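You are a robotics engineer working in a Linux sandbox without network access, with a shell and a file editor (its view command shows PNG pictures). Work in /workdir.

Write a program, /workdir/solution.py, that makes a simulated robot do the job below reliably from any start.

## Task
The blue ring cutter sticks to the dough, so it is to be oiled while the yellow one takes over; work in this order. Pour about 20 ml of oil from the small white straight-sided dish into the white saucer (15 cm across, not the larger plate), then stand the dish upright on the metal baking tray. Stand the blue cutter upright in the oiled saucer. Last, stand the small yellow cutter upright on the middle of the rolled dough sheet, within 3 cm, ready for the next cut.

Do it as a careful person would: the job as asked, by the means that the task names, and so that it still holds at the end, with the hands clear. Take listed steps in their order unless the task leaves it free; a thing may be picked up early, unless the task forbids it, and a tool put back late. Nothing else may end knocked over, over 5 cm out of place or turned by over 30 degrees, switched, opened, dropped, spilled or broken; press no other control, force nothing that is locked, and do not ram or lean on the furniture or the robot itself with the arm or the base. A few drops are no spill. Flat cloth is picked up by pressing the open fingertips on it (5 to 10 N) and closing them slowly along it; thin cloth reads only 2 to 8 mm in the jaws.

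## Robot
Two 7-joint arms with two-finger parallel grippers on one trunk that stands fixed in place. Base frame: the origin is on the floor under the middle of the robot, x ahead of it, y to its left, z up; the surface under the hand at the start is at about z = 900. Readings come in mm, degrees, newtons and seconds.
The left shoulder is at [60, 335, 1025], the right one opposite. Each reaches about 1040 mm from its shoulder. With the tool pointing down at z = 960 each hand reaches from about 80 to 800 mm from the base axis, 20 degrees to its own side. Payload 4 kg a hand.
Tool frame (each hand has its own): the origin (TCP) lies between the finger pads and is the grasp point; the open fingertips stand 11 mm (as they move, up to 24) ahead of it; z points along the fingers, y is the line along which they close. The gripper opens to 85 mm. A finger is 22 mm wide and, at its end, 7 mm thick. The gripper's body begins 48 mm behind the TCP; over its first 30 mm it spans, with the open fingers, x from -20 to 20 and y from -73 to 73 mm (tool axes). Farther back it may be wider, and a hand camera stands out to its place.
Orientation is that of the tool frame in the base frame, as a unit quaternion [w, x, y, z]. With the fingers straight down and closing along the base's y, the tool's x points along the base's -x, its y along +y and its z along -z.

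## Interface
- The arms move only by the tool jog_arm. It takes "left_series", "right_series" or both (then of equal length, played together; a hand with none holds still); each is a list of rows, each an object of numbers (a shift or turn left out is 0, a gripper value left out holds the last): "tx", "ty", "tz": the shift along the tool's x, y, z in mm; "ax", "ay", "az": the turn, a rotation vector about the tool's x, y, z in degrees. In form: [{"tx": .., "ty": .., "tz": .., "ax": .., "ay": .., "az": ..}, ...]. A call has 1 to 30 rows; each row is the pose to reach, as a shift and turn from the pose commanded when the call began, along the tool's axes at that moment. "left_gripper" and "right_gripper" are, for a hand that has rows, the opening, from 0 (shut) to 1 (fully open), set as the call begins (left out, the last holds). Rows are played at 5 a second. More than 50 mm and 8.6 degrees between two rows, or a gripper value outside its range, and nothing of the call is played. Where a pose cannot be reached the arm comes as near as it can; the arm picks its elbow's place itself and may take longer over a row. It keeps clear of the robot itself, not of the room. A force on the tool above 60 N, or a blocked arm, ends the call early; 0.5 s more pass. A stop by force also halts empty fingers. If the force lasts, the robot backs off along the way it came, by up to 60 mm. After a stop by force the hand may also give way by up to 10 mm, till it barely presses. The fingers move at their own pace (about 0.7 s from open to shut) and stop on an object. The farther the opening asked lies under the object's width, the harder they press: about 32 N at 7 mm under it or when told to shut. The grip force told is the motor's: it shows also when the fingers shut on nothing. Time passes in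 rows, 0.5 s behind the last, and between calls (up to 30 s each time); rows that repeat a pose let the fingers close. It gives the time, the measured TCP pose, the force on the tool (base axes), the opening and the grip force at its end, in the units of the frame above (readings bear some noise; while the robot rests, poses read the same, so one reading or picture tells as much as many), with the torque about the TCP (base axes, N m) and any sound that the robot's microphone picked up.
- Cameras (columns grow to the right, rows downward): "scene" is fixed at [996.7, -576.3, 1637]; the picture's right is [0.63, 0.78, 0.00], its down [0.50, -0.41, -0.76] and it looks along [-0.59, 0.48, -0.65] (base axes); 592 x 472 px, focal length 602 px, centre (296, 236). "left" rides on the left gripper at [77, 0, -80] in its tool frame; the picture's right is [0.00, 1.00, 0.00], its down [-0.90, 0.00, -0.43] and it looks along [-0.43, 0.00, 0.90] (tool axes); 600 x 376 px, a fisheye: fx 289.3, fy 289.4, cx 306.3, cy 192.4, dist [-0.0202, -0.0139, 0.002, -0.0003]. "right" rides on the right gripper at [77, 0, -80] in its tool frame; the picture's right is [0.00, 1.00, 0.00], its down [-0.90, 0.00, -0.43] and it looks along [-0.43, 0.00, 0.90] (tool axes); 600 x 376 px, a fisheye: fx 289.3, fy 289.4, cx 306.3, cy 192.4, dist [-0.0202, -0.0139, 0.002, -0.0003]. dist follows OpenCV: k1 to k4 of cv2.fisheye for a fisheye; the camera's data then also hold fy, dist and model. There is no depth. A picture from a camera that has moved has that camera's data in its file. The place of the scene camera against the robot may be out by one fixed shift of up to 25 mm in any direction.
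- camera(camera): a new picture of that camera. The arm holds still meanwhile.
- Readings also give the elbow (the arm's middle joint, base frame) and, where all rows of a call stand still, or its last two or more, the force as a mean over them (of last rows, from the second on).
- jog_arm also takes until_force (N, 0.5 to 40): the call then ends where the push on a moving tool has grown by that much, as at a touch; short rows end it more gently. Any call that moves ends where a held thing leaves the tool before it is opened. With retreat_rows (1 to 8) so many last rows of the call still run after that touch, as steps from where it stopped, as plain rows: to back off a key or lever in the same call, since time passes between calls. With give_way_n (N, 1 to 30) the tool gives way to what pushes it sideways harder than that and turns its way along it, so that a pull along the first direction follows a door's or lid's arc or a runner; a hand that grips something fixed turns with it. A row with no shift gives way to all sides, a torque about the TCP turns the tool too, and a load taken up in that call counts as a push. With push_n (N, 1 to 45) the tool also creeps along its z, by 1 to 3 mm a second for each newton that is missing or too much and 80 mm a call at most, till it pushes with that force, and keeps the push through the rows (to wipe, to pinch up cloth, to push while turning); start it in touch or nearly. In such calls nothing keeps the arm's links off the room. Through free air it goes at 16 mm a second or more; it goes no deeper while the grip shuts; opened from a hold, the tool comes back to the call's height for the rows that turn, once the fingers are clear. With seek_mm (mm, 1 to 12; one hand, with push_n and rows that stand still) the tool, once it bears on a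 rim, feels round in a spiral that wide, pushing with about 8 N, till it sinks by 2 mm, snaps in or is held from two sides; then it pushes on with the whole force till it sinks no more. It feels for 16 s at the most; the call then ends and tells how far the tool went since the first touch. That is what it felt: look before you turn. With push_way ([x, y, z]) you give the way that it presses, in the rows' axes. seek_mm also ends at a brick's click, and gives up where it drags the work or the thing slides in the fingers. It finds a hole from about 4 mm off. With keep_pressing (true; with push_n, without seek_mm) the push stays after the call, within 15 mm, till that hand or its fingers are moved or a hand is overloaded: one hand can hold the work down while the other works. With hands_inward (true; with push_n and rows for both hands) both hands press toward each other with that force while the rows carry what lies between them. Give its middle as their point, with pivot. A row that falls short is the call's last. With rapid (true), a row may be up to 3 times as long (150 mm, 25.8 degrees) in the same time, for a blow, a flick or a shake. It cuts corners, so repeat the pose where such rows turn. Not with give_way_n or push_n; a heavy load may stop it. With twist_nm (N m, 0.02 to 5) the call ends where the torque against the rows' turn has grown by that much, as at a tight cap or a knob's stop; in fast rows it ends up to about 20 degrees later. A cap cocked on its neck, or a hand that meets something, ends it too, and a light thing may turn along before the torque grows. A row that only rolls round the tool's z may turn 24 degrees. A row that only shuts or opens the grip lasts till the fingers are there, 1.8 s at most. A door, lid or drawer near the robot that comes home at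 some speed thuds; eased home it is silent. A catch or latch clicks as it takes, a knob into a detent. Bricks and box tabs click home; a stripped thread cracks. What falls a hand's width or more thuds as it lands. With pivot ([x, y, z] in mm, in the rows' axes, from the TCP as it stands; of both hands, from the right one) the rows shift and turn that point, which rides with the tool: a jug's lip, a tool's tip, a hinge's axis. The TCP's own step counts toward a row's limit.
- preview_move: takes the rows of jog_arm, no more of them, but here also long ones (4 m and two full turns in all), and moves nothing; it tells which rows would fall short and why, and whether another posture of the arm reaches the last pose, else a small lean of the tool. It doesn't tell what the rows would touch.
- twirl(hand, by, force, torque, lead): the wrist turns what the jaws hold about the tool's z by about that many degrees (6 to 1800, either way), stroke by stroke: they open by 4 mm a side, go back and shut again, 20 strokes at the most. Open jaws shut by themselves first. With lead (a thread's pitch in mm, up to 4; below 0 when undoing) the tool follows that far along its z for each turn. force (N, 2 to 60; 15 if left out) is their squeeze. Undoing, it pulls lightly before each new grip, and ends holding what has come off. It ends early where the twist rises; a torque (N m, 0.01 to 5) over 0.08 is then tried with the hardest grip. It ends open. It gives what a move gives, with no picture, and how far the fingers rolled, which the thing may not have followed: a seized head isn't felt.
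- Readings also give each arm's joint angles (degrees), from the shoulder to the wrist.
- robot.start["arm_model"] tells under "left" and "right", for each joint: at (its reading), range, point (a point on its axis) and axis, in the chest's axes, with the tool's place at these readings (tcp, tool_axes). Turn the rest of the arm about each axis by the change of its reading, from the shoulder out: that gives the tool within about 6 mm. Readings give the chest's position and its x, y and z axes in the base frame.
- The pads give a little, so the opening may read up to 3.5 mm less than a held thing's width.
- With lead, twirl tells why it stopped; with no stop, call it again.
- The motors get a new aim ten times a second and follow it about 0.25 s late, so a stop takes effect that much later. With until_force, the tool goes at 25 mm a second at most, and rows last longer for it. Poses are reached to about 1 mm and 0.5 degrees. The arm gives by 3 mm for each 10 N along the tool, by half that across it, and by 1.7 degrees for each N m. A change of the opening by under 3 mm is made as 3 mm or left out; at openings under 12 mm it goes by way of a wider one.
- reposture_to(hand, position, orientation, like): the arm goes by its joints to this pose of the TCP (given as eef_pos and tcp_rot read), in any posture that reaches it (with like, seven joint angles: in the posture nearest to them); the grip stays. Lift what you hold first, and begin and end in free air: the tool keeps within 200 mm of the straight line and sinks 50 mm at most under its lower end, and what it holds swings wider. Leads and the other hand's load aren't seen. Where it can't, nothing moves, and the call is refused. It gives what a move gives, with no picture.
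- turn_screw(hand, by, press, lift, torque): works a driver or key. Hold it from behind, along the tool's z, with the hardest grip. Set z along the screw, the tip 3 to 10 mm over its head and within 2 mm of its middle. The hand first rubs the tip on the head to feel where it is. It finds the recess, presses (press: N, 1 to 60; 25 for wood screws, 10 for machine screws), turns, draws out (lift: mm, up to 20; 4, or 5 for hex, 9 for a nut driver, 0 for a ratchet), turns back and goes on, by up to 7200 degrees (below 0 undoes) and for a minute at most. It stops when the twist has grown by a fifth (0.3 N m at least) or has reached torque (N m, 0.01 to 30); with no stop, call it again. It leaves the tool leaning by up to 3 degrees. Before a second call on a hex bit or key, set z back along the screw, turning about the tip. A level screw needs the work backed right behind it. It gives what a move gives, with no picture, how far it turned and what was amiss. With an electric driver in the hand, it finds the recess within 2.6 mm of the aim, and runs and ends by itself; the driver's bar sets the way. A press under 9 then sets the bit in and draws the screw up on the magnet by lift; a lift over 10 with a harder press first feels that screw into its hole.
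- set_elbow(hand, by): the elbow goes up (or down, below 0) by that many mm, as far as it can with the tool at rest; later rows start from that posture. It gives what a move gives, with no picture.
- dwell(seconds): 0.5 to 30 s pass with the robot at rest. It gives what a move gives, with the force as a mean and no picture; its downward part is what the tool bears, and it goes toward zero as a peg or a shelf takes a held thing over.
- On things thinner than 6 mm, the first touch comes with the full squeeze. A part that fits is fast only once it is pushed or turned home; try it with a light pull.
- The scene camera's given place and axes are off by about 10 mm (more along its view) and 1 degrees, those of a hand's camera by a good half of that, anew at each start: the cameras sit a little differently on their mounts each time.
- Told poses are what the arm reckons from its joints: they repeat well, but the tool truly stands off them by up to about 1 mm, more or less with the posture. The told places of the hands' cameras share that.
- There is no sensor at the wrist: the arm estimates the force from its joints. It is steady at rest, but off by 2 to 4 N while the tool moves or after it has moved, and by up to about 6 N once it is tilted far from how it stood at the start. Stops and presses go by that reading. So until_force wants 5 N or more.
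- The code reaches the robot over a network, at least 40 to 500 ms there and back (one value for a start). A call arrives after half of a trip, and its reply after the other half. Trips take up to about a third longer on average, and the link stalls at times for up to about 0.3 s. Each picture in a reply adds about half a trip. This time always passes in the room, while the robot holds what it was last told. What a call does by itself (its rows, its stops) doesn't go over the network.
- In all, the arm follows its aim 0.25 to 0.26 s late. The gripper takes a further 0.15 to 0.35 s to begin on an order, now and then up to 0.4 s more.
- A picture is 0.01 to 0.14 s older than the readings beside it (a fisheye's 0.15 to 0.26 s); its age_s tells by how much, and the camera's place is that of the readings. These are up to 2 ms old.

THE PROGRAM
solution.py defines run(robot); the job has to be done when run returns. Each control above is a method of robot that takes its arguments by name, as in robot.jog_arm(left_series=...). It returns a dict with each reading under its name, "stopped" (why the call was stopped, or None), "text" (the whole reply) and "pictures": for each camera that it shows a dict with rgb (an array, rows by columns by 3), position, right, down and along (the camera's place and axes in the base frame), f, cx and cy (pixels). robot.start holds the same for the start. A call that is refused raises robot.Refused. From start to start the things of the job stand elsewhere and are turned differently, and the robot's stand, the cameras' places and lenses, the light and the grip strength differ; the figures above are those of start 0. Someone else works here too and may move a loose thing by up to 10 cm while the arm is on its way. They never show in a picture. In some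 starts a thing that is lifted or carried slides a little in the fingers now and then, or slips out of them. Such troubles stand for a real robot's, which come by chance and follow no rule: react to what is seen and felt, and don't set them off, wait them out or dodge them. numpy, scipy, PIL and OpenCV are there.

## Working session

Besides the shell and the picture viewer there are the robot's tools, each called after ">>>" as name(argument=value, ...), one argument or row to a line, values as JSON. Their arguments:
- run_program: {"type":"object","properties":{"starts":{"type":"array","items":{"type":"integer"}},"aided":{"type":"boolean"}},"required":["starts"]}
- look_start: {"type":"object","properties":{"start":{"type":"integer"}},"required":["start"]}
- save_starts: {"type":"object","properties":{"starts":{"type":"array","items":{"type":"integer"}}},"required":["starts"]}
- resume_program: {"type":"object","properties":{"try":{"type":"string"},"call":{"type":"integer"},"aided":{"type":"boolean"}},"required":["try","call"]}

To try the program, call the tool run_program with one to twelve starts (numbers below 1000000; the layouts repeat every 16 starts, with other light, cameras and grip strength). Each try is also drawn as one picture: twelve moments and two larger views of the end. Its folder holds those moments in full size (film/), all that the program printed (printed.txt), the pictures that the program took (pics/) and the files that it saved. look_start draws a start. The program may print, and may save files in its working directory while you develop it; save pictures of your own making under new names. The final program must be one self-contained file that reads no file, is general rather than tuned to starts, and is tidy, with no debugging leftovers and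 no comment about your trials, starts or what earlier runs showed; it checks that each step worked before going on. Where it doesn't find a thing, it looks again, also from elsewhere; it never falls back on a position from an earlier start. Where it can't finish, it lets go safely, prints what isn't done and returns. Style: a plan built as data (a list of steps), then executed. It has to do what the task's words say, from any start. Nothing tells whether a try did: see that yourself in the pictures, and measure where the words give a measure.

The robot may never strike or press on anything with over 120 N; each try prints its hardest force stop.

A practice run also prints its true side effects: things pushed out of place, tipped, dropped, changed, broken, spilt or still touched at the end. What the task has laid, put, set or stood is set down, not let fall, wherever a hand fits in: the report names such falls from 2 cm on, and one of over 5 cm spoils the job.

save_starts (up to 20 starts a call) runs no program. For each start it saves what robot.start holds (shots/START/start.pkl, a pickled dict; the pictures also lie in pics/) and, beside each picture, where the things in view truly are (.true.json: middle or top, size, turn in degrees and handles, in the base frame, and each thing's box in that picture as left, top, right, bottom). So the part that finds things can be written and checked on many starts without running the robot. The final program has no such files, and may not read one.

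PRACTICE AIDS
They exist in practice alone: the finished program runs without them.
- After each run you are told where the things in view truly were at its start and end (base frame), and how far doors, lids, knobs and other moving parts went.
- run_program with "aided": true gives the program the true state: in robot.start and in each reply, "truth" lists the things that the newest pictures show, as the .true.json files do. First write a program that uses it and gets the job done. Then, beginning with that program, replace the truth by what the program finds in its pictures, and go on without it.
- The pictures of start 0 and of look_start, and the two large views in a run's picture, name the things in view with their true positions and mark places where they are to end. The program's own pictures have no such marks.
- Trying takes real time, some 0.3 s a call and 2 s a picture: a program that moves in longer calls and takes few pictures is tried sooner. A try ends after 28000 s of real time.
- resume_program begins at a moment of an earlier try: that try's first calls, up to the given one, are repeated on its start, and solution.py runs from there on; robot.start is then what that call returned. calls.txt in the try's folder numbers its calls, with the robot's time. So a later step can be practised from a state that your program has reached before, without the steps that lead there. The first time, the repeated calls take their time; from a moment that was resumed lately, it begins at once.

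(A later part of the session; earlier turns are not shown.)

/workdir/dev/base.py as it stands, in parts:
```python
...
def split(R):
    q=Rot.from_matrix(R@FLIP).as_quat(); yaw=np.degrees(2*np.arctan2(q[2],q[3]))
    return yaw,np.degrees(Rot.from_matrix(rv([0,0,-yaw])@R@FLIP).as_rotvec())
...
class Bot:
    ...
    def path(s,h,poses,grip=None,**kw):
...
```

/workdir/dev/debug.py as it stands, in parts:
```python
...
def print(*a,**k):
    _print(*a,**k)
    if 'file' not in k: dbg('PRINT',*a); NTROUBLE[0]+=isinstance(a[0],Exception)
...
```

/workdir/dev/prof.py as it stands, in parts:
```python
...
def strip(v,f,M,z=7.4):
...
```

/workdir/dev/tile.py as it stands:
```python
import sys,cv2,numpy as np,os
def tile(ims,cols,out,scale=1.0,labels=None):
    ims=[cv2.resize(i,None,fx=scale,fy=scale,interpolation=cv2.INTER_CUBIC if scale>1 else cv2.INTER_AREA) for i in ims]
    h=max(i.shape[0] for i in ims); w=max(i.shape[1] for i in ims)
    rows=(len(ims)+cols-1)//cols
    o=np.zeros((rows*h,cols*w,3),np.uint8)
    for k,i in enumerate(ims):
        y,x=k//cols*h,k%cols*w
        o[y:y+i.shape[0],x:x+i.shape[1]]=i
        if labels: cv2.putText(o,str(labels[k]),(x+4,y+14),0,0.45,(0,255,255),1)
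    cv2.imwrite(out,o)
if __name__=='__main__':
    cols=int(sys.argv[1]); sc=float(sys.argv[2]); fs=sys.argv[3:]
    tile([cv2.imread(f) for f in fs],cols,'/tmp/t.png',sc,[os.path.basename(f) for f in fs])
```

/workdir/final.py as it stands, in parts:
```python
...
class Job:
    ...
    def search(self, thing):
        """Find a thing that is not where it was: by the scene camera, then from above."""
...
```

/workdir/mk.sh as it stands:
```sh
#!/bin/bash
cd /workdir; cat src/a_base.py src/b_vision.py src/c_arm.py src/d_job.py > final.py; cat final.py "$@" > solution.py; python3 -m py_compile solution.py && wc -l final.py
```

>>> run_program(
  starts=[2012,2013,2014,2015,2016,2017,2018,2019,2020,2021,2022,2023],
  aided=true,
)

```text
start 2012: the program ran to its end; ended at 351 s after 140 calls; force stops 0; side effects: none; picture: runs/034_start2012/film.png
truly, at the start (base frame, mm): oil dish middle [540.0, 56.0, 923.0], turned 165.0 degrees; saucer middle [434.0, -100.0, 910.0], turned -98.0 degrees; baking tray middle [505.0, 320.0, 909.0], turned -90.0 degrees; round dough cutter middle [752.0, -82.0, 925.0], turned -83.0 degrees; small dough cutter middle [613.0, -125.0, 917.0], turned 86.0 degrees; dough sheet middle [839.0, -116.0, 904.0]
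truly, at the end (base frame, mm): oil dish middle [507.0, 320.0, 927.0], turned -167.0 degrees; saucer middle [434.0, -100.0, 910.0], turned -98.0 degrees; baking tray middle [505.0, 320.0, 909.0], turned -90.0 degrees; round dough cutter middle [433.0, -100.0, 923.0], turned -62.0 degrees; small dough cutter middle [840.0, -111.0, 925.0], turned 40.0 degrees; dough sheet middle [839.0, -116.0, 904.0]; large dough cutter middle [710.0, -700.0, 917.0], turned -40.0 degrees
truly, parts that move: top left chest drawer slides from 0 (shut) to 475 (open) mm: 0 at the start, 0 to 0 on the way, 0 at the end; second left chest drawer slides from 0 (shut) to 475 (open) mm: 0 at the start, 0 to 0 on the way, 0 at the end
the saucer holds 19.4 ml of oil
the oil dish stands 0 mm from the baking tray's middle, tilted by 1 degrees
the blue cutter stands 1 mm from the saucer's middle, tilted by 1 degrees
the yellow cutter stands 3 mm from the dough sheet's middle, tilted by 1 degrees

start 2013: the program ran to its end; ended at 279 s after 131 calls; force stops 0; side effects: none; picture: runs/034_start2013/film.png
truly, at the start (base frame, mm): oil dish middle [406.0, -94.0, 923.0], turned -167.0 degrees; saucer middle [571.0, -238.0, 910.0], turned -88.0 degrees; baking tray middle [489.0, 266.0, 909.0], turned 93.0 degrees; round dough cutter middle [752.0, -182.0, 925.0], turned -83.0 degrees; small dough cutter middle [405.0, -277.0, 917.0], turned -103.0 degrees; dough sheet middle [839.0, -216.0, 904.0]; dough scrap middle [702.0, -295.0, 904.0]; dough round middle [734.0, -314.0, 905.0]; dough round middle [724.0, -254.0, 906.0]; rolling pin middle [880.0, 240.0, 928.0], turned 2.0 degrees
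truly, at the end (base frame, mm): oil dish middle [454.0, 218.0, 927.0], turned -95.0 degrees; saucer middle [571.0, -238.0, 910.0], turned -88.0 degrees; baking tray middle [489.0, 266.0, 909.0], turned 93.0 degrees; round dough cutter middle [571.0, -237.0, 923.0], turned -66.0 degrees; small dough cutter middle [842.0, -211.0, 925.0], turned 166.0 degrees; dough sheet middle [839.0, -215.0, 904.0]
the saucer holds 19.3 ml of oil
the oil dish stands 61 mm from the baking tray's middle, tilted by 0 degrees
the blue cutter stands 1 mm from the saucer's middle, tilted by 1 degrees
the yellow cutter stands 0 mm from the dough sheet's middle, tilted by 2 degrees

start 2014: the program ran to its end; ended at 332 s after 138 calls; force stops 0; side effects: none; picture: runs/034_start2014/film.png
truly, at the start (base frame, mm): oil dish middle [432.0, -46.0, 923.0], turned 74.0 degrees; saucer middle [527.0, -247.0, 910.0], turned 90.0 degrees; baking tray middle [505.0, 220.0, 909.0], turned -90.0 degrees; round dough cutter middle [752.0, -182.0, 925.0], turned -83.0 degrees; small dough cutter middle [422.0, -505.0, 917.0], turned -114.0 degrees; dough sheet middle [839.0, -216.0, 904.0]; dough scrap middle [702.0, -295.0, 904.0]; dough round middle [734.0, -314.0, 905.0]; dough round middle [724.0, -254.0, 906.0]
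truly, at the end (base frame, mm): oil dish middle [470.0, 173.0, 927.0], turned 115.0 degrees; saucer middle [527.0, -247.0, 910.0], turned 90.0 degrees; baking tray middle [505.0, 220.0, 909.0], turned -90.0 degrees; round dough cutter middle [527.0, -247.0, 923.0], turned -56.0 degrees; small dough cutter middle [840.0, -210.0, 925.0], turned -149.0 degrees; dough sheet middle [839.0, -215.0, 904.0]
truly, parts that move: left table cupboard door turns from 0 (shut) to 108 (open) degrees: 0 at the start, 0 to 0 on the way, 0 at the end; top left chest drawer slides from 0 (shut) to 475 (open) mm: 0 at the start, 0 to 0 on the way, 0 at the end; right table cupboard door turns from 0 (shut) to 108 (open) degrees: 0 at the start, 0 to 0 on the way, 0 at the end
the saucer holds 19.7 ml of oil
the oil dish stands 58 mm from the baking tray's middle, tilted by 1 degrees
the blue cutter stands 0 mm from the saucer's middle, tilted by 1 degrees
the yellow cutter stands 3 mm from the dough sheet's middle, tilted by 1 degrees

start 2015: the program ran to its end; ended at 263 s after 128 calls; force stops 0; side effects: none; picture: runs/034_start2015/film.png
truly, at the start (base frame, mm): oil dish middle [448.0, -47.0, 923.0], turned -173.0 degrees; saucer middle [491.0, -185.0, 910.0], turned 91.0 degrees; baking tray middle [455.0, 220.0, 909.0], turned -90.0 degrees; round dough cutter middle [702.0, -182.0, 925.0], turned -83.0 degrees; small dough cutter middle [378.0, -462.0, 917.0], turned 175.0 degrees; dough sheet middle [789.0, -216.0, 904.0]; dough scrap middle [652.0, -295.0, 904.0]; dough round middle [674.0, -254.0, 906.0]; dough round middle [684.0, -314.0, 905.0]
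truly, at the end (base frame, mm): oil dish middle [454.0, 219.0, 927.0], turned -92.0 degrees; saucer middle [491.0, -185.0, 910.0], turned 91.0 degrees; baking tray middle [455.0, 220.0, 909.0], turned -90.0 degrees; round dough cutter middle [491.0, -183.0, 923.0], turned -78.0 degrees; small dough cutter middle [791.0, -211.0, 925.0], turned 106.0 degrees; dough sheet middle [789.0, -215.0, 904.0]; large dough cutter middle [660.0, -800.0, 917.0], turned -40.0 degrees
the saucer holds 20.1 ml of oil
the oil dish stands 3 mm from the baking tray's middle, tilted by 1 degrees
the blue cutter stands 1 mm from the saucer's middle, tilted by 1 degrees
the yellow cutter stands 2 mm from the dough sheet's middle, tilted by 1 degrees

start 2016: the program ran to its end; ended at 267 s after 119 calls; force stops 0; side effects: none; picture: runs/034_start2016/film.png
truly, at the start (base frame, mm): oil dish middle [386.0, 60.0, 923.0], turned -172.0 degrees; saucer middle [459.0, -92.0, 910.0], turned 2.0 degrees; baking tray middle [455.0, 320.0, 909.0], turned -90.0 degrees; round dough cutter middle [702.0, -82.0, 925.0], turned -83.0 degrees; small dough cutter middle [382.0, -464.0, 917.0], turned -57.0 degrees; dough sheet middle [789.0, -116.0, 904.0]; dough round middle [674.0, -154.0, 906.0]; dough scrap middle [652.0, -195.0, 904.0]
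truly, at the end (base frame, mm): oil dish middle [420.0, 232.0, 927.0], turned -114.0 degrees; saucer middle [459.0, -92.0, 910.0], turned 2.0 degrees; baking tray middle [455.0, 320.0, 909.0], turned -90.0 degrees; round dough cutter middle [459.0, -93.0, 923.0], turned -75.0 degrees; small dough cutter middle [797.0, -114.0, 925.0], turned -110.0 degrees; dough sheet middle [789.0, -116.0, 904.0]; large dough cutter middle [660.0, -700.0, 917.0], turned -40.0 degrees; top left chest drawer middle [548.0, 575.0, 780.0], slid to 0.0 (shut 0.0, open 475.0)
truly, parts that move: top left chest drawer slides from 0 (shut) to 475 (open) mm: 0 at the start, 0 to 0 on the way, 0 at the end; left table cupboard door turns from 0 (shut) to 108 (open) degrees: 0 at the start, 0 to 0 on the way, 0 at the end; right table cupboard door turns from 0 (shut) to 108 (open) degrees: 0 at the start, 0 to 0 on the way, 0 at the end
the saucer holds 20.3 ml of oil
the oil dish stands 97 mm from the baking tray's middle, tilted by 1 degrees
the blue cutter stands 1 mm from the saucer's middle, tilted by 1 degrees
the yellow cutter stands 3 mm from the dough sheet's middle, tilted by 1 degrees

start 2017: the program ran to its end; ended at 261 s after 137 calls; force stops 0; side effects: none; picture: runs/034_start2017/film.png
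truly, at the start (base frame, mm): oil dish middle [451.0, 51.0, 923.0], turned -109.0 degrees; saucer middle [527.0, -96.0, 910.0], turned -91.0 degrees; baking tray middle [505.0, 320.0, 909.0], turned -90.0 degrees; round dough cutter middle [752.0, -82.0, 925.0], turned -83.0 degrees; small dough cutter middle [588.0, -433.0, 917.0], turned -120.0 degrees; dough sheet middle [839.0, -116.0, 904.0]
truly, at the end (base frame, mm): oil dish middle [470.0, 229.0, 927.0], turned -15.0 degrees; saucer middle [527.0, -96.0, 910.0], turned -91.0 degrees; baking tray middle [505.0, 320.0, 909.0], turned -90.0 degrees; round dough cutter middle [526.0, -95.0, 923.0], turned -97.0 degrees; small dough cutter middle [841.0, -111.0, 925.0], turned -134.0 degrees; dough sheet middle [839.0, -116.0, 904.0]; large dough cutter middle [710.0, -700.0, 917.0], turned -40.0 degrees
truly, parts that move: left table cupboard door turns from 0 (shut) to 108 (open) degrees: 0 at the start, 0 to 0 on the way, 0 at the end; top left chest drawer slides from 0 (shut) to 475 (open) mm: 0 at the start, 0 to 0 on the way, 0 at the end
the saucer holds 20.3 ml of oil
the oil dish stands 97 mm from the baking tray's middle, tilted by 1 degrees
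the blue cutter stands 1 mm from the saucer's middle, tilted by 1 degrees
the yellow cutter stands 3 mm from the dough sheet's middle, tilted by 1 degrees

start 2018: the program ran to its end; ended at 263 s after 128 calls; force stops 0; side effects: none; picture: runs/034_start2018/film.png
truly, at the start (base frame, mm): oil dish middle [290.0, 58.0, 923.0], turned -171.0 degrees; saucer middle [360.0, -148.0, 910.0], turned 177.0 degrees; baking tray middle [316.0, 360.0, 909.0], turned -89.0 degrees; round dough cutter middle [602.0, -82.0, 925.0], turned -83.0 degrees; small dough cutter middle [308.0, -438.0, 917.0], turned -128.0 degrees; dough sheet middle [689.0, -116.0, 904.0]; dough scrap middle [552.0, -195.0, 904.0]; dough round middle [574.0, -154.0, 906.0]; dough round middle [584.0, -214.0, 905.0]
truly, at the end (base frame, mm): oil dish middle [351.0, 263.0, 927.0], turned -123.0 degrees; saucer middle [360.0, -148.0, 910.0], turned 177.0 degrees; baking tray middle [316.0, 360.0, 909.0], turned -89.0 degrees; round dough cutter middle [360.0, -148.0, 923.0], turned -77.0 degrees; small dough cutter middle [694.0, -114.0, 925.0], turned 19.0 degrees; dough sheet middle [689.0, -116.0, 904.0]; large dough cutter middle [560.0, -700.0, 917.0], turned -40.0 degrees
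the saucer holds 19.8 ml of oil
the oil dish stands 99 mm from the baking tray's middle, tilted by 1 degrees
the blue cutter stands 0 mm from the saucer's middle, tilted by 1 degrees
the yellow cutter is not between the fingers
the yellow cutter stands 2 mm from the dough sheet's middle, tilted by 1 degrees

start 2019: the program ran to its end; ended at 268 s after 129 calls; force stops 0; side effects: none; picture: runs/034_start2019/film.png
truly, at the start (base frame, mm): oil dish middle [589.0, -107.0, 923.0], turned 160.0 degrees; saucer middle [434.0, -464.0, 910.0], turned 126.0 degrees; baking tray middle [505.0, 170.0, 909.0], turned -90.0 degrees; round dough cutter middle [752.0, -232.0, 925.0], turned -83.0 degrees; small dough cutter middle [585.0, -491.0, 917.0], turned 105.0 degrees; dough sheet middle [839.0, -266.0, 904.0]; dough scrap middle [702.0, -345.0, 904.0]; dough round middle [734.0, -364.0, 905.0]; dough round middle [724.0, -304.0, 906.0]
truly, at the end (base frame, mm): oil dish middle [505.0, 170.0, 927.0], turned -123.0 degrees; saucer middle [434.0, -464.0, 910.0], turned 126.0 degrees; baking tray middle [505.0, 170.0, 909.0], turned -90.0 degrees; round dough cutter middle [435.0, -465.0, 923.0], turned -71.0 degrees; small dough cutter middle [842.0, -263.0, 925.0], turned 87.0 degrees; dough sheet middle [839.0, -267.0, 904.0]
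truly, parts that move: top left chest drawer slides from 0 (shut) to 475 (open) mm: 0 at the start, 0 to 0 on the way, 0 at the end; second left chest drawer slides from 0 (shut) to 475 (open) mm: 0 at the start, 0 to 0 on the way, 0 at the end; right table cupboard door turns from 0 (shut) to 108 (open) degrees: 0 at the start, 0 to 0 on the way, 0 at the end
the saucer holds 19.8 ml of oil
the oil dish stands 5 mm from the baking tray's middle, tilted by 0 degrees
the blue cutter stands 1 mm from the saucer's middle, tilted by 2 degrees
the yellow cutter stands 1 mm from the dough sheet's middle, tilted by 2 degrees

start 2020: the program ran to its end; ended at 288 s after 138 calls; force stops 0; side effects: none; picture: runs/034_start2020/film.png
truly, at the start (base frame, mm): oil dish middle [473.0, 51.0, 923.0], turned -97.0 degrees; saucer middle [365.0, -129.0, 910.0], turned -13.0 degrees; baking tray middle [376.0, 351.0, 909.0], turned 97.0 degrees; round dough cutter middle [652.0, -82.0, 925.0], turned -83.0 degrees; small dough cutter middle [473.0, -395.0, 917.0], turned 26.0 degrees; dough sheet middle [739.0, -116.0, 904.0]; dough scrap middle [602.0, -195.0, 904.0]; dough round middle [634.0, -214.0, 905.0]; dough round middle [624.0, -154.0, 906.0]
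truly, at the end (base frame, mm): oil dish middle [351.0, 255.0, 927.0], turned -38.0 degrees; saucer middle [365.0, -129.0, 910.0], turned -13.0 degrees; baking tray middle [376.0, 351.0, 909.0], turned 97.0 degrees; round dough cutter middle [364.0, -130.0, 923.0], turned -71.0 degrees; small dough cutter middle [742.0, -112.0, 925.0], turned 1.0 degrees; dough sheet middle [739.0, -116.0, 904.0]; large dough cutter middle [610.0, -700.0, 917.0], turned -40.0 degrees
the saucer holds 20.9 ml of oil
the oil dish stands 98 mm from the baking tray's middle, tilted by 1 degrees
the blue cutter stands 1 mm from the saucer's middle, tilted by 1 degrees
the yellow cutter is not between the fingers
the yellow cutter stands 2 mm from the dough sheet's middle, tilted by 1 degrees

start 2021: the program ran to its end; ended at 262 s after 130 calls; force stops 0; side effects: none; picture: runs/034_start2021/film.png
truly, at the start (base frame, mm): oil dish middle [420.0, 0.0, 923.0], turned -90.0 degrees; saucer middle [421.0, -134.0, 910.0], turned 90.0 degrees; baking tray middle [405.0, 270.0, 909.0], turned -90.0 degrees; round dough cutter middle [652.0, -132.0, 925.0], turned -83.0 degrees; small dough cutter middle [457.0, -393.0, 917.0], turned -97.0 degrees; dough sheet middle [739.0, -166.0, 904.0]; dough scrap middle [602.0, -245.0, 904.0]; dough round middle [624.0, -204.0, 906.0]; dough round middle [634.0, -264.0, 905.0]
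truly, at the end (base frame, mm): oil dish middle [403.0, 220.0, 927.0], turned -50.0 degrees; saucer middle [421.0, -134.0, 910.0], turned 90.0 degrees; baking tray middle [405.0, 270.0, 909.0], turned -90.0 degrees; round dough cutter middle [421.0, -133.0, 923.0], turned -74.0 degrees; small dough cutter middle [743.0, -163.0, 925.0], turned -5.0 degrees; dough sheet middle [739.0, -166.0, 904.0]; large dough cutter middle [610.0, -750.0, 917.0], turned -40.0 degrees; top left chest drawer middle [498.0, 525.0, 780.0], slid to 0.0 (shut 0.0, open 475.0)
truly, parts that move: top left chest drawer slides from 0 (shut) to 475 (open) mm: 0 at the start, 0 to 0 on the way, 0 at the end; left table cupboard door turns from 0 (shut) to 108 (open) degrees: 0 at the start, 0 to 0 on the way, 0 at the end; right table cupboard door turns from 0 (shut) to 108 (open) degrees: 0 at the start, 0 to 0 on the way, 0 at the end
the saucer holds 19.3 ml of oil
the oil dish stands 47 mm from the baking tray's middle, tilted by 1 degrees
the blue cutter stands 2 mm from the saucer's middle, tilted by 2 degrees
the yellow cutter stands 6 mm from the dough sheet's middle, tilted by 1 degrees

start 2022: the program ran to its end; ended at 279 s after 138 calls; force stops 0; side effects: none; picture: runs/034_start2022/film.png
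truly, at the start (base frame, mm): oil dish middle [518.0, 61.0, 923.0], turned -83.0 degrees; saucer middle [481.0, -93.0, 910.0], turned -89.0 degrees; baking tray middle [455.0, 320.0, 909.0], turned -90.0 degrees; round dough cutter middle [702.0, -82.0, 925.0], turned -83.0 degrees; small dough cutter middle [331.0, -379.0, 917.0], turned 13.0 degrees; dough sheet middle [789.0, -116.0, 904.0]; dough scrap middle [652.0, -195.0, 904.0]; dough round middle [674.0, -154.0, 906.0]; dough round middle [684.0, -214.0, 905.0]
truly, at the end (base frame, mm): oil dish middle [420.0, 229.0, 927.0], turned -26.0 degrees; saucer middle [481.0, -93.0, 910.0], turned -89.0 degrees; baking tray middle [455.0, 320.0, 909.0], turned -90.0 degrees; round dough cutter middle [481.0, -90.0, 923.0], turned -75.0 degrees; small dough cutter middle [791.0, -112.0, 925.0], turned -80.0 degrees; dough sheet middle [789.0, -116.0, 904.0]; large dough cutter middle [660.0, -700.0, 917.0], turned -40.0 degrees; top left chest drawer middle [548.0, 575.0, 780.0], slid to 0.0 (shut 0.0, open 475.0)
truly, parts that move: top left chest drawer slides from 0 (shut) to 475 (open) mm: 0 at the start, 0 to 0 on the way, 0 at the end; right table cupboard door turns from 0 (shut) to 108 (open) degrees: 0 at the start, 0 to 0 on the way, 0 at the end
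the saucer holds 19.9 ml of oil
the oil dish stands 99 mm from the baking tray's middle, tilted by 1 degrees
the blue cutter stands 3 mm from the saucer's middle, tilted by 1 degrees
the yellow cutter stands 3 mm from the dough sheet's middle, tilted by 1 degrees

start 2023: the program ran to its end; ended at 304 s after 133 calls; force stops 0; side effects: none; picture: runs/034_start2023/film.png
truly, at the start (base frame, mm): oil dish middle [459.0, 12.0, 923.0], turned 89.0 degrees; saucer middle [457.0, -142.0, 910.0], turned 91.0 degrees; baking tray middle [405.0, 270.0, 909.0], turned -90.0 degrees; round dough cutter middle [652.0, -132.0, 925.0], turned -83.0 degrees; small dough cutter middle [473.0, -291.0, 917.0], turned -109.0 degrees; dough sheet middle [739.0, -166.0, 904.0]; dough scrap middle [602.0, -245.0, 904.0]; dough round middle [624.0, -204.0, 906.0]; dough round middle [634.0, -264.0, 905.0]; rolling pin middle [780.0, 290.0, 928.0], turned 2.0 degrees
truly, at the end (base frame, mm): oil dish middle [367.0, 220.0, 927.0], turned 114.0 degrees; saucer middle [457.0, -142.0, 910.0], turned 91.0 degrees; baking tray middle [405.0, 270.0, 909.0], turned -90.0 degrees; round dough cutter middle [457.0, -140.0, 923.0], turned -76.0 degrees; small dough cutter middle [744.0, -163.0, 925.0], turned 7.0 degrees; dough sheet middle [739.0, -166.0, 904.0]; large dough cutter middle [610.0, -750.0, 917.0], turned -40.0 degrees
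truly, parts that move: top left chest drawer slides from 0 (shut) to 475 (open) mm: 0 at the start, 0 to 0 on the way, 0 at the end
the saucer holds 19.6 ml of oil
the oil dish stands 59 mm from the baking tray's middle, tilted by 1 degrees
the blue cutter stands 2 mm from the saucer's middle, tilted by 2 degrees
the yellow cutter stands 1 mm from the dough sheet's middle, tilted by 1 degrees
```

```bash
cd /workdir && grep -E "SOUND|SEARCHED|NONE|preview short|ELBOW" runs/034_*/debug.txt | cut -c10-150; for s in 2018 2020; do grep -B5 -A3 "not between" runs/034_start$s/debug.txt | cut -c1-130; done; python3 - <<'EOF'
import re,glob,numpy as np
for f in sorted(glob.glob('/workdir/runs/034_*/debug.txt')):
    for l in open(f):
        m=re.search(r'(inhand|find) (.*?) (hand|sup).*err \[(.*?)\] tilt ([\d.]+)/(\d+)',l)
        if m:
            e=np.array(m[4].split(),float)
            if (np.linalg.norm(e)>5 and ' p2 ' not in l and 'saucer' not in l) or abs(float(m[5])-int(m[6]))>4: print(f[19:28],l.strip()[:130])
EOF
grep -h "stop:" runs/034_*/debug.txt | sed 's/.*stop: //' | cut -c1-60 | sed 's/[0-9.]\+/N/g' | sort | uniq -c
```

```text
start2012/debug.txt:  47.5 p5    ELBOW {'hand': 'left', 'by': 50.48330653837456} [ 41.  34. -22.  68.  20.  74. 126.] [ 238.  181. 1376.] clo
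start2013/debug.txt: 225.3 p42 find yellow cutter scene NONE
start2018/debug.txt: 204.8 p42 find yellow cutter hand NONE
start2020/debug.txt: 230.1 p45 find yellow cutter hand NONE
start2020/debug.txt: 233.4 p46 find yellow cutter scene NONE
start2022/debug.txt:  27.8 p2    ELBOW {'hand': 'right', 'by': 52.68960400174683} [ 12.  33. -22.  71.   8.  81. 117.] [ 281. -291. 1381.] cl
 189.9 p39 choose yellow cutter right lean -15 yaw-b 0
 194.4 p40 find dough sheet hand [ 695. -112.  900.] sup 0.95 seen 1.00 err [6.  4.2]
 194.4 p40 choose yellow cutter right lean -15 yaw-b 0
 199.4 p41 find yellow cutter hand [ 309. -437.  901.] sup 1.00 seen 0.82 err [0.9 1.4 0.5] tilt 0.8/0
 204.8 p42 find yellow cutter hand NONE
 204.8 p42 PRINT the yellow cutter is not between the fingers
 208.3 p43 choose yellow cutter right lean 10 yaw-b -120
 213.7 p44 find dough sheet hand [ 694. -111.  900.] sup 0.89 seen 1.00 err [5.1 4.7]
 213.7 p44 choose yellow cutter right lean 10 yaw-b -120
 215.0 p42 choose yellow cutter right lean 20 yaw-b 60
 220.5 p43 find dough sheet hand [ 743. -112.  900.] sup 0.99 seen 1.00 err [4.3 3.9]
 220.5 p43 choose yellow cutter right lean 20 yaw-b 60
 224.4 p44 find yellow cutter hand [ 472. -394.  901.] sup 1.00 seen 0.97 err [-0.8  1.7  0.9] tilt 0.9/0
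 230.1 p45 find yellow cutter hand NONE
 230.1 p45 PRINT the yellow cutter is not between the fingers
 233.4 p46 find yellow cutter scene NONE
 233.4 p46 choose yellow cutter right lean 20 yaw-b 60
 238.2 p47 find dough sheet hand [ 743. -112.  900.] sup 0.99 seen 1.00 err [4.4 4.2]
      2 stopped in row N (left hand): the force on the tool changed
     19 stopped in row N (right hand): the force on the tool change
      1 stopped in row N (right hand): the force on the tool changed
```

```bash
cd /workdir && for s in 2018 2020; do grep "find yellow cutter hand \[" runs/034_start$s/debug.txt | head -2 | cut -c1-110; done; ./mk.sh && cmp final.py solution.py && cp final.py final_035.py && diff final_032.py solution.py; grep -n -i -E "truth|debug|pickle|open\(|start [0-9]" solution.py; python3 -m pyflakes solution.py 2>&1 | head
```

```text
 199.4 p41 find yellow cutter hand [ 309. -437.  901.] sup 1.00 seen 0.82 err [0.9 1.4 0.5] tilt 0.8/0
 218.9 p45 find yellow cutter hand [ 386. -378.  899.] sup 1.00 seen 0.93 err [-0.   1.  -0.7] tilt 1.2/0
 224.4 p44 find yellow cutter hand [ 472. -394.  901.] sup 1.00 seen 0.97 err [-0.8  1.7  0.9] tilt 0.9/0
 242.1 p48 find yellow cutter hand [ 455. -445.  902.] sup 1.00 seen 0.87 err [-0.9  2.2  1.5] tilt 1.0/0
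1534 final.py
124c124
<     stands_out: bool = True  # whether its outline shows against the ground
---
>     ground: str = "duller"  # what it is seen against: "duller", "any", or "alike" (no outline)
145c145,146
<         return [(self.outline, 1)] * self.stands_out + [(rings, -1) for rings in self.hollows]
---
>         outlines = [] if self.ground == "alike" else [(self.outline, 1)]
>         return outlines + [(rings, -1) for rings in self.hollows]
158c159
< DISH_ON_METAL = replace(DISH, hollows=((DISH_MOUTH,), (DISH_MOUTH, DISH_BOTTOM)), stands_out=False)
---
> DISH_ON_METAL = replace(DISH, hollows=((DISH_MOUTH,), (DISH_MOUTH, DISH_BOTTOM)), ground="alike")
260c261
< def trace(view, image, rings, pose, window, falling):
---
> def trace(view, image, rings, pose, window, falling, ground):
282a284,285
>     if falling == 1 and ground == "any":
>         fall = np.abs(fall)
327c330
<         traces = [(k, *trace(cameras[k], images[k], rings, pose, window, falling))
---
>         traces = [(k, *trace(cameras[k], images[k], rings, pose, window, falling, thing.ground))
346a350,351
>     if thing.colour == "white":
>         thing = replace(thing, ground="any")
python3.13: No module named pyflakes
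```

>>> run_program(
  starts=[3004,3005,3006,3007,3008,3009,3010,3011,3012,3013,3014,3015],
)

```text
start 3004: the program ran to its end; ended at 307 s after 132 calls; force stops 0; side effects: none; picture: runs/035_start3004/film.png
truly, at the start (base frame, mm): oil dish middle [540.0, 56.0, 923.0], turned 165.0 degrees; saucer middle [434.0, -100.0, 910.0], turned -98.0 degrees; baking tray middle [505.0, 320.0, 909.0], turned -90.0 degrees; round dough cutter middle [752.0, -82.0, 925.0], turned -83.0 degrees; small dough cutter middle [613.0, -125.0, 917.0], turned 86.0 degrees; dough sheet middle [839.0, -116.0, 904.0]; dough scrap middle [702.0, -195.0, 904.0]; dough round middle [724.0, -154.0, 906.0]; dough round middle [734.0, -214.0, 905.0]
truly, at the end (base frame, mm): oil dish middle [503.0, 320.0, 927.0], turned -162.0 degrees; saucer middle [434.0, -100.0, 910.0], turned -98.0 degrees; baking tray middle [505.0, 320.0, 909.0], turned -90.0 degrees; round dough cutter middle [434.0, -100.0, 923.0], turned -62.0 degrees; small dough cutter middle [849.0, -112.0, 925.0], turned 40.0 degrees; dough sheet middle [839.0, -116.0, 904.0]; large dough cutter middle [710.0, -700.0, 917.0], turned -40.0 degrees
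truly, parts that move: top left chest drawer slides from 0 (shut) to 475 (open) mm: 0 at the start, 0 to 0 on the way, 0 at the end; second left chest drawer slides from 0 (shut) to 475 (open) mm: 0 at the start, 0 to 0 on the way, 0 at the end
the saucer holds 19.3 ml of oil
the oil dish stands 4 mm from the baking tray's middle, tilted by 1 degrees
the blue cutter stands 1 mm from the saucer's middle, tilted by 0 degrees
the yellow cutter stands 5 mm from the dough sheet's middle, tilted by 2 degrees

start 3005: the program ran to its end; ended at 277 s after 131 calls; force stops 0; side effects: none; picture: runs/035_start3005/film.png
truly, at the start (base frame, mm): oil dish middle [406.0, -94.0, 923.0], turned -167.0 degrees; saucer middle [571.0, -238.0, 910.0], turned -88.0 degrees; baking tray middle [489.0, 266.0, 909.0], turned 93.0 degrees; round dough cutter middle [752.0, -182.0, 925.0], turned -83.0 degrees; small dough cutter middle [405.0, -277.0, 917.0], turned -103.0 degrees; dough sheet middle [839.0, -216.0, 904.0]
truly, at the end (base frame, mm): oil dish middle [458.0, 217.0, 927.0], turned -79.0 degrees; saucer middle [571.0, -238.0, 910.0], turned -88.0 degrees; baking tray middle [489.0, 266.0, 909.0], turned 93.0 degrees; round dough cutter middle [572.0, -237.0, 923.0], turned -65.0 degrees; small dough cutter middle [842.0, -210.0, 925.0], turned 167.0 degrees; dough sheet middle [839.0, -216.0, 904.0]
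truly, parts that move: top left chest drawer slides from 0 (shut) to 475 (open) mm: 0 at the start, 0 to 0 on the way, 0 at the end; left table cupboard door turns from 0 (shut) to 108 (open) degrees: 0 at the start, 0 to 0 on the way, 0 at the end; right table cupboard door turns from 0 (shut) to 108 (open) degrees: 0 at the start, 0 to 0 on the way, 0 at the end
the saucer holds 19.4 ml of oil
the oil dish stands 58 mm from the baking tray's middle, tilted by 1 degrees
the blue cutter stands 2 mm from the saucer's middle, tilted by 1 degrees
the yellow cutter stands 3 mm from the dough sheet's middle, tilted by 2 degrees

start 3006: the program ran to its end; ended at 265 s after 135 calls; force stops 0; side effects: none; picture: runs/035_start3006/film.png
truly, at the start (base frame, mm): oil dish middle [432.0, -46.0, 923.0], turned 74.0 degrees; saucer middle [527.0, -247.0, 910.0], turned 90.0 degrees; baking tray middle [505.0, 220.0, 909.0], turned -90.0 degrees; round dough cutter middle [752.0, -182.0, 925.0], turned -83.0 degrees; small dough cutter middle [422.0, -505.0, 917.0], turned -114.0 degrees; dough sheet middle [839.0, -216.0, 904.0]; dough scrap middle [702.0, -295.0, 904.0]; dough round middle [724.0, -254.0, 906.0]; dough round middle [734.0, -314.0, 905.0]; rolling pin middle [880.0, 240.0, 928.0], turned 2.0 degrees
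truly, at the end (base frame, mm): oil dish middle [469.0, 171.0, 927.0], turned 113.0 degrees; saucer middle [527.0, -247.0, 910.0], turned 90.0 degrees; baking tray middle [505.0, 220.0, 909.0], turned -90.0 degrees; round dough cutter middle [529.0, -248.0, 923.0], turned -55.0 degrees; small dough cutter middle [839.0, -212.0, 925.0], turned -150.0 degrees; dough sheet middle [839.0, -216.0, 904.0]
the saucer holds 19.2 ml of oil
the oil dish stands 58 mm from the baking tray's middle, tilted by 0 degrees
the blue cutter stands 2 mm from the saucer's middle, tilted by 1 degrees
the yellow cutter stands 4 mm from the dough sheet's middle, tilted by 1 degrees

start 3007: the program ran to its end; ended at 285 s after 131 calls; force stops 0; side effects: none; picture: runs/035_start3007/film.png
truly, at the start (base frame, mm): oil dish middle [448.0, -47.0, 923.0], turned -173.0 degrees; saucer middle [491.0, -185.0, 910.0], turned 91.0 degrees; baking tray middle [455.0, 220.0, 909.0], turned -90.0 degrees; round dough cutter middle [702.0, -182.0, 925.0], turned -83.0 degrees; small dough cutter middle [378.0, -462.0, 917.0], turned 175.0 degrees; dough sheet middle [789.0, -216.0, 904.0]; dough scrap middle [652.0, -295.0, 904.0]; dough round middle [684.0, -314.0, 905.0]; dough round middle [674.0, -254.0, 906.0]
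truly, at the end (base frame, mm): oil dish middle [455.0, 220.0, 927.0], turned -94.0 degrees; saucer middle [491.0, -185.0, 910.0], turned 91.0 degrees; baking tray middle [455.0, 220.0, 909.0], turned -90.0 degrees; round dough cutter middle [491.0, -182.0, 923.0], turned -78.0 degrees; small dough cutter middle [787.0, -217.0, 925.0], turned 107.0 degrees; dough sheet middle [789.0, -216.0, 904.0]; large dough cutter middle [660.0, -800.0, 917.0], turned -40.0 degrees
truly, parts that move: left table cupboard door turns from 0 (shut) to 108 (open) degrees: 0 at the start, 0 to 0 on the way, 0 at the end; top left chest drawer slides from 0 (shut) to 475 (open) mm: 0 at the start, 0 to 0 on the way, 0 at the end; second left chest drawer slides from 0 (shut) to 475 (open) mm: 0 at the start, 0 to 0 on the way, 0 at the end; right table cupboard door turns from 0 (shut) to 108 (open) degrees: 0 at the start, 0 to 0 on the way, 0 at the end
the saucer holds 19.7 ml of oil
the oil dish stands 4 mm from the baking tray's middle, tilted by 0 degrees
the blue cutter stands 3 mm from the saucer's middle, tilted by 1 degrees
the yellow cutter stands 2 mm from the dough sheet's middle, tilted by 0 degrees

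start 3008: the program ran to its end; ended at 283 s after 142 calls; force stops 0; side effects: none; picture: runs/035_start3008/film.png
truly, at the start (base frame, mm): oil dish middle [386.0, 60.0, 923.0], turned -172.0 degrees; saucer middle [459.0, -92.0, 910.0], turned 2.0 degrees; baking tray middle [455.0, 320.0, 909.0], turned -90.0 degrees; round dough cutter middle [702.0, -82.0, 925.0], turned -83.0 degrees; small dough cutter middle [382.0, -464.0, 917.0], turned -57.0 degrees; dough sheet middle [789.0, -116.0, 904.0]; dough round middle [674.0, -154.0, 906.0]; dough scrap middle [652.0, -195.0, 904.0]
truly, at the end (base frame, mm): oil dish middle [421.0, 229.0, 927.0], turned -125.0 degrees; saucer middle [459.0, -92.0, 910.0], turned 2.0 degrees; baking tray middle [455.0, 320.0, 909.0], turned -90.0 degrees; round dough cutter middle [456.0, -93.0, 923.0], turned -73.0 degrees; small dough cutter middle [793.0, -113.0, 925.0], turned -119.0 degrees; dough sheet middle [789.0, -116.0, 904.0]; large dough cutter middle [660.0, -700.0, 917.0], turned -40.0 degrees
truly, parts that move: top left chest drawer slides from 0 (shut) to 475 (open) mm: 0 at the start, 0 to 0 on the way, 0 at the end
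the saucer holds 21.4 ml of oil
the oil dish stands 96 mm from the baking tray's middle, tilted by 0 degrees
the blue cutter stands 3 mm from the saucer's middle, tilted by 1 degrees
the yellow cutter slipped in the fingers
the yellow cutter stands 1 mm from the dough sheet's middle, tilted by 1 degrees

start 3009: the program ran to its end; ended at 276 s after 132 calls; force stops 0; side effects: none; picture: runs/035_start3009/film.png
truly, at the start (base frame, mm): oil dish middle [451.0, 51.0, 923.0], turned -109.0 degrees; saucer middle [527.0, -96.0, 910.0], turned -91.0 degrees; baking tray middle [505.0, 320.0, 909.0], turned -90.0 degrees; round dough cutter middle [752.0, -82.0, 925.0], turned -83.0 degrees; small dough cutter middle [588.0, -433.0, 917.0], turned -120.0 degrees; dough sheet middle [839.0, -116.0, 904.0]; dough scrap middle [702.0, -195.0, 904.0]
truly, at the end (base frame, mm): oil dish middle [507.0, 318.0, 927.0], turned -75.0 degrees; saucer middle [527.0, -96.0, 910.0], turned -91.0 degrees; baking tray middle [505.0, 320.0, 909.0], turned -90.0 degrees; round dough cutter middle [526.0, -95.0, 923.0], turned -96.0 degrees; small dough cutter middle [843.0, -112.0, 925.0], turned -131.0 degrees; dough sheet middle [839.0, -116.0, 904.0]; large dough cutter middle [710.0, -700.0, 917.0], turned -40.0 degrees
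the saucer holds 21.1 ml of oil
the oil dish stands 1 mm from the baking tray's middle, tilted by 1 degrees
the blue cutter stands 1 mm from the saucer's middle, tilted by 0 degrees
the yellow cutter stands 1 mm from the dough sheet's middle, tilted by 3 degrees

start 3010: the program ran to its end; ended at 293 s after 128 calls; force stops 0; side effects: none; picture: runs/035_start3010/film.png
truly, at the start (base frame, mm): oil dish middle [290.0, 58.0, 923.0], turned -171.0 degrees; saucer middle [360.0, -148.0, 910.0], turned 177.0 degrees; baking tray middle [316.0, 360.0, 909.0], turned -89.0 degrees; round dough cutter middle [602.0, -82.0, 925.0], turned -83.0 degrees; small dough cutter middle [308.0, -438.0, 917.0], turned -128.0 degrees; dough sheet middle [689.0, -116.0, 904.0]; dough scrap middle [552.0, -195.0, 904.0]; dough round middle [574.0, -154.0, 906.0]; dough round middle [584.0, -214.0, 905.0]; silicone baking mat middle [750.0, -100.0, 900.0], its own corners [[499.0, 250.0, 900.0], [498.0, -450.0, 900.0], [1001.0, -450.0, 900.0], [1002.0, 250.0, 900.0]], 99% lying open; rolling pin middle [730.0, 340.0, 928.0], turned 2.0 degrees
truly, at the end (base frame, mm): oil dish middle [350.0, 265.0, 927.0], turned -117.0 degrees; saucer middle [360.0, -148.0, 910.0], turned 177.0 degrees; baking tray middle [316.0, 360.0, 909.0], turned -89.0 degrees; round dough cutter middle [361.0, -147.0, 923.0], turned -77.0 degrees; small dough cutter middle [694.0, -114.0, 925.0], turned 152.0 degrees; dough sheet middle [689.0, -116.0, 904.0]; large dough cutter middle [560.0, -700.0, 917.0], turned -40.0 degrees
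the saucer holds 20.0 ml of oil
the oil dish stands 98 mm from the baking tray's middle, tilted by 1 degrees
the blue cutter stands 1 mm from the saucer's middle, tilted by 2 degrees
the yellow cutter stands 2 mm from the dough sheet's middle, tilted by 1 degrees

start 3011: the program ran to its end; ended at 276 s after 121 calls; force stops 0; side effects: none; picture: runs/035_start3011/film.png
truly, at the start (base frame, mm): oil dish middle [589.0, -107.0, 923.0], turned 160.0 degrees; saucer middle [434.0, -464.0, 910.0], turned 126.0 degrees; baking tray middle [505.0, 170.0, 909.0], turned -90.0 degrees; round dough cutter middle [752.0, -232.0, 925.0], turned -83.0 degrees; small dough cutter middle [585.0, -491.0, 917.0], turned 105.0 degrees; dough sheet middle [839.0, -266.0, 904.0]; dough scrap middle [702.0, -345.0, 904.0]; dough round middle [734.0, -364.0, 905.0]; dough round middle [724.0, -304.0, 906.0]
truly, at the end (base frame, mm): oil dish middle [506.0, 169.0, 927.0], turned -122.0 degrees; saucer middle [434.0, -464.0, 910.0], turned 126.0 degrees; baking tray middle [505.0, 170.0, 909.0], turned -90.0 degrees; round dough cutter middle [434.0, -463.0, 923.0], turned -80.0 degrees; small dough cutter middle [844.0, -261.0, 925.0], turned 88.0 degrees; dough sheet middle [839.0, -266.0, 904.0]
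truly, parts that move: top left chest drawer slides from 0 (shut) to 475 (open) mm: 0 at the start, 0 to 0 on the way, 0 at the end; second left chest drawer slides from 0 (shut) to 475 (open) mm: 0 at the start, 0 to 0 on the way, 0 at the end; right table cupboard door turns from 0 (shut) to 108 (open) degrees: 0 at the start, 0 to 0 on the way, 0 at the end
the saucer holds 19.0 ml of oil
the oil dish stands 5 mm from the baking tray's middle, tilted by 0 degrees
the blue cutter stands 0 mm from the saucer's middle, tilted by 2 degrees
the yellow cutter stands 1 mm from the dough sheet's middle, tilted by 1 degrees

start 3012: the program ran to its end; ended at 270 s after 138 calls; force stops 0; side effects: none; picture: runs/035_start3012/film.png
truly, at the start (base frame, mm): oil dish middle [473.0, 51.0, 923.0], turned -97.0 degrees; saucer middle [365.0, -129.0, 910.0], turned -13.0 degrees; baking tray middle [376.0, 351.0, 909.0], turned 97.0 degrees; round dough cutter middle [652.0, -82.0, 925.0], turned -83.0 degrees; small dough cutter middle [473.0, -395.0, 917.0], turned 26.0 degrees; dough sheet middle [739.0, -116.0, 904.0]; dough scrap middle [602.0, -195.0, 904.0]; dough round middle [634.0, -214.0, 905.0]; dough round middle [624.0, -154.0, 906.0]
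truly, at the end (base frame, mm): oil dish middle [345.0, 297.0, 927.0], turned 5.0 degrees; saucer middle [365.0, -129.0, 910.0], turned -13.0 degrees; baking tray middle [376.0, 351.0, 909.0], turned 97.0 degrees; round dough cutter middle [365.0, -131.0, 923.0], turned -74.0 degrees; small dough cutter middle [744.0, -113.0, 925.0], turned -6.0 degrees; dough sheet middle [739.0, -116.0, 904.0]; large dough cutter middle [610.0, -700.0, 917.0], turned -40.0 degrees
the saucer holds 20.2 ml of oil
the oil dish stands 62 mm from the baking tray's middle, tilted by 1 degrees
the blue cutter stands 2 mm from the saucer's middle, tilted by 1 degrees
the yellow cutter stands 1 mm from the dough sheet's middle, tilted by 1 degrees

start 3013: the program ran to its end; ended at 291 s after 131 calls; force stops 0; side effects: none; picture: runs/035_start3013/film.png
truly, at the start (base frame, mm): oil dish middle [420.0, 0.0, 923.0], turned -90.0 degrees; saucer middle [421.0, -134.0, 910.0], turned 90.0 degrees; baking tray middle [405.0, 270.0, 909.0], turned -90.0 degrees; round dough cutter middle [652.0, -132.0, 925.0], turned -83.0 degrees; small dough cutter middle [457.0, -393.0, 917.0], turned -97.0 degrees; dough sheet middle [739.0, -166.0, 904.0]; dough scrap middle [602.0, -245.0, 904.0]; dough round middle [624.0, -204.0, 906.0]
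truly, at the end (base frame, mm): oil dish middle [370.0, 224.0, 927.0], turned -61.0 degrees; saucer middle [421.0, -134.0, 910.0], turned 90.0 degrees; baking tray middle [405.0, 270.0, 909.0], turned -90.0 degrees; round dough cutter middle [421.0, -133.0, 923.0], turned -73.0 degrees; small dough cutter middle [742.0, -162.0, 925.0], turned -144.0 degrees; dough sheet middle [739.0, -166.0, 904.0]; large dough cutter middle [610.0, -750.0, 917.0], turned -40.0 degrees; top left chest drawer middle [498.0, 525.0, 780.0], slid to 0.0 (shut 0.0, open 475.0)
truly, parts that move: top left chest drawer slides from 0 (shut) to 475 (open) mm: 0 at the start, 0 to 0 on the way, 0 at the end; left table cupboard door turns from 0 (shut) to 108 (open) degrees: 0 at the start, 0 to 0 on the way, 0 at the end; right table cupboard door turns from 0 (shut) to 108 (open) degrees: 0 at the start, 0 to 0 on the way, 0 at the end
the saucer holds 19.7 ml of oil
the oil dish stands 54 mm from the baking tray's middle, tilted by 1 degrees
the blue cutter stands 2 mm from the saucer's middle, tilted by 0 degrees
the yellow cutter stands 2 mm from the dough sheet's middle, tilted by 1 degrees

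start 3014: the program ran to its end; ended at 282 s after 145 calls; force stops 0; side effects: none; picture: runs/035_start3014/film.png
truly, at the start (base frame, mm): oil dish middle [518.0, 61.0, 923.0], turned -83.0 degrees; saucer middle [481.0, -93.0, 910.0], turned -89.0 degrees; baking tray middle [455.0, 320.0, 909.0], turned -90.0 degrees; round dough cutter middle [702.0, -82.0, 925.0], turned -83.0 degrees; small dough cutter middle [331.0, -379.0, 917.0], turned 13.0 degrees; dough sheet middle [789.0, -116.0, 904.0]; dough scrap middle [652.0, -195.0, 904.0]; dough round middle [674.0, -154.0, 906.0]; dough round middle [684.0, -214.0, 905.0]
truly, at the end (base frame, mm): oil dish middle [417.0, 230.0, 927.0], turned -26.0 degrees; saucer middle [481.0, -93.0, 910.0], turned -89.0 degrees; baking tray middle [455.0, 320.0, 909.0], turned -90.0 degrees; round dough cutter middle [479.0, -91.0, 923.0], turned -77.0 degrees; small dough cutter middle [792.0, -111.0, 925.0], turned -52.0 degrees; dough sheet middle [789.0, -116.0, 904.0]; large dough cutter middle [660.0, -700.0, 917.0], turned -40.0 degrees; top left chest drawer middle [548.0, 575.0, 780.0], slid to 0.0 (shut 0.0, open 475.0)
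truly, parts that move: top left chest drawer slides from 0 (shut) to 475 (open) mm: 0 at the start, 0 to 0 on the way, 0 at the end; left table cupboard door turns from 0 (shut) to 108 (open) degrees: 0 at the start, 0 to 0 on the way, 0 at the end; right table cupboard door turns from 0 (shut) to 108 (open) degrees: 0 at the start, 0 to 0 on the way, 0 at the end
the saucer holds 20.1 ml of oil
the oil dish stands 99 mm from the baking tray's middle, tilted by 1 degrees
the blue cutter stands 2 mm from the saucer's middle, tilted by 2 degrees
the yellow cutter slipped in the fingers
the yellow cutter stands 2 mm from the dough sheet's middle, tilted by 2 degrees

start 3015: the program ran to its end; ended at 253 s after 128 calls; force stops 0; side effects: none; picture: runs/035_start3015/film.png
truly, at the start (base frame, mm): oil dish middle [459.0, 12.0, 923.0], turned 89.0 degrees; saucer middle [457.0, -142.0, 910.0], turned 91.0 degrees; baking tray middle [405.0, 270.0, 909.0], turned -90.0 degrees; round dough cutter middle [652.0, -132.0, 925.0], turned -83.0 degrees; small dough cutter middle [473.0, -291.0, 917.0], turned -109.0 degrees; dough sheet middle [739.0, -166.0, 904.0]; dough scrap middle [602.0, -245.0, 904.0]; dough round middle [624.0, -204.0, 906.0]; dough round middle [634.0, -264.0, 905.0]
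truly, at the end (base frame, mm): oil dish middle [403.0, 224.0, 927.0], turned 143.0 degrees; saucer middle [457.0, -142.0, 910.0], turned 91.0 degrees; baking tray middle [405.0, 270.0, 909.0], turned -90.0 degrees; round dough cutter middle [457.0, -140.0, 923.0], turned -75.0 degrees; small dough cutter middle [743.0, -164.0, 925.0], turned -160.0 degrees; dough sheet middle [739.0, -166.0, 904.0]; large dough cutter middle [610.0, -750.0, 917.0], turned -40.0 degrees; top left chest drawer middle [498.0, 525.0, 780.0], slid to 0.0 (shut 0.0, open 475.0)
truly, parts that move: top left chest drawer slides from 0 (shut) to 475 (open) mm: 0 at the start, 0 to 0 on the way, 0 at the end
the saucer holds 20.3 ml of oil
the oil dish stands 42 mm from the baking tray's middle, tilted by 1 degrees
the blue cutter stands 2 mm from the saucer's middle, tilted by 2 degrees
the yellow cutter stands 1 mm from the dough sheet's middle, tilted by 1 degrees
```

```bash
cd /workdir && python3 - <<'EOF'
import sys,glob; sys.path.insert(0,'dev')
import cv2
from tile import tile
ims=[];lab=[]
for s in range(3004,3016):
    f=sorted(glob.glob(f'runs/035_start{s}/pics/*_scene.png'))[-1]; ims.append(cv2.imread(f)); lab.append(str(s))
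tile(ims,4,'/tmp/t.png',0.66,lab)
ims=[];lab=[]
for s in (3008,3014):
    fs=sorted(glob.glob(f'runs/035_start{s}/pics/*.png')); fs=[f for f in fs if 'scene' not in f][-18:-6]
    ims+=[cv2.imread(f) for f in fs]; lab+=[f'{s} '+f[-13:-4] for f in fs]
tile(ims,6,'/tmp/u.png',0.42,lab)
EOF
cmp solution.py final_035.py && cmp solution.py runs/035_start3015/solution.py && echo same
```

```text
same
```

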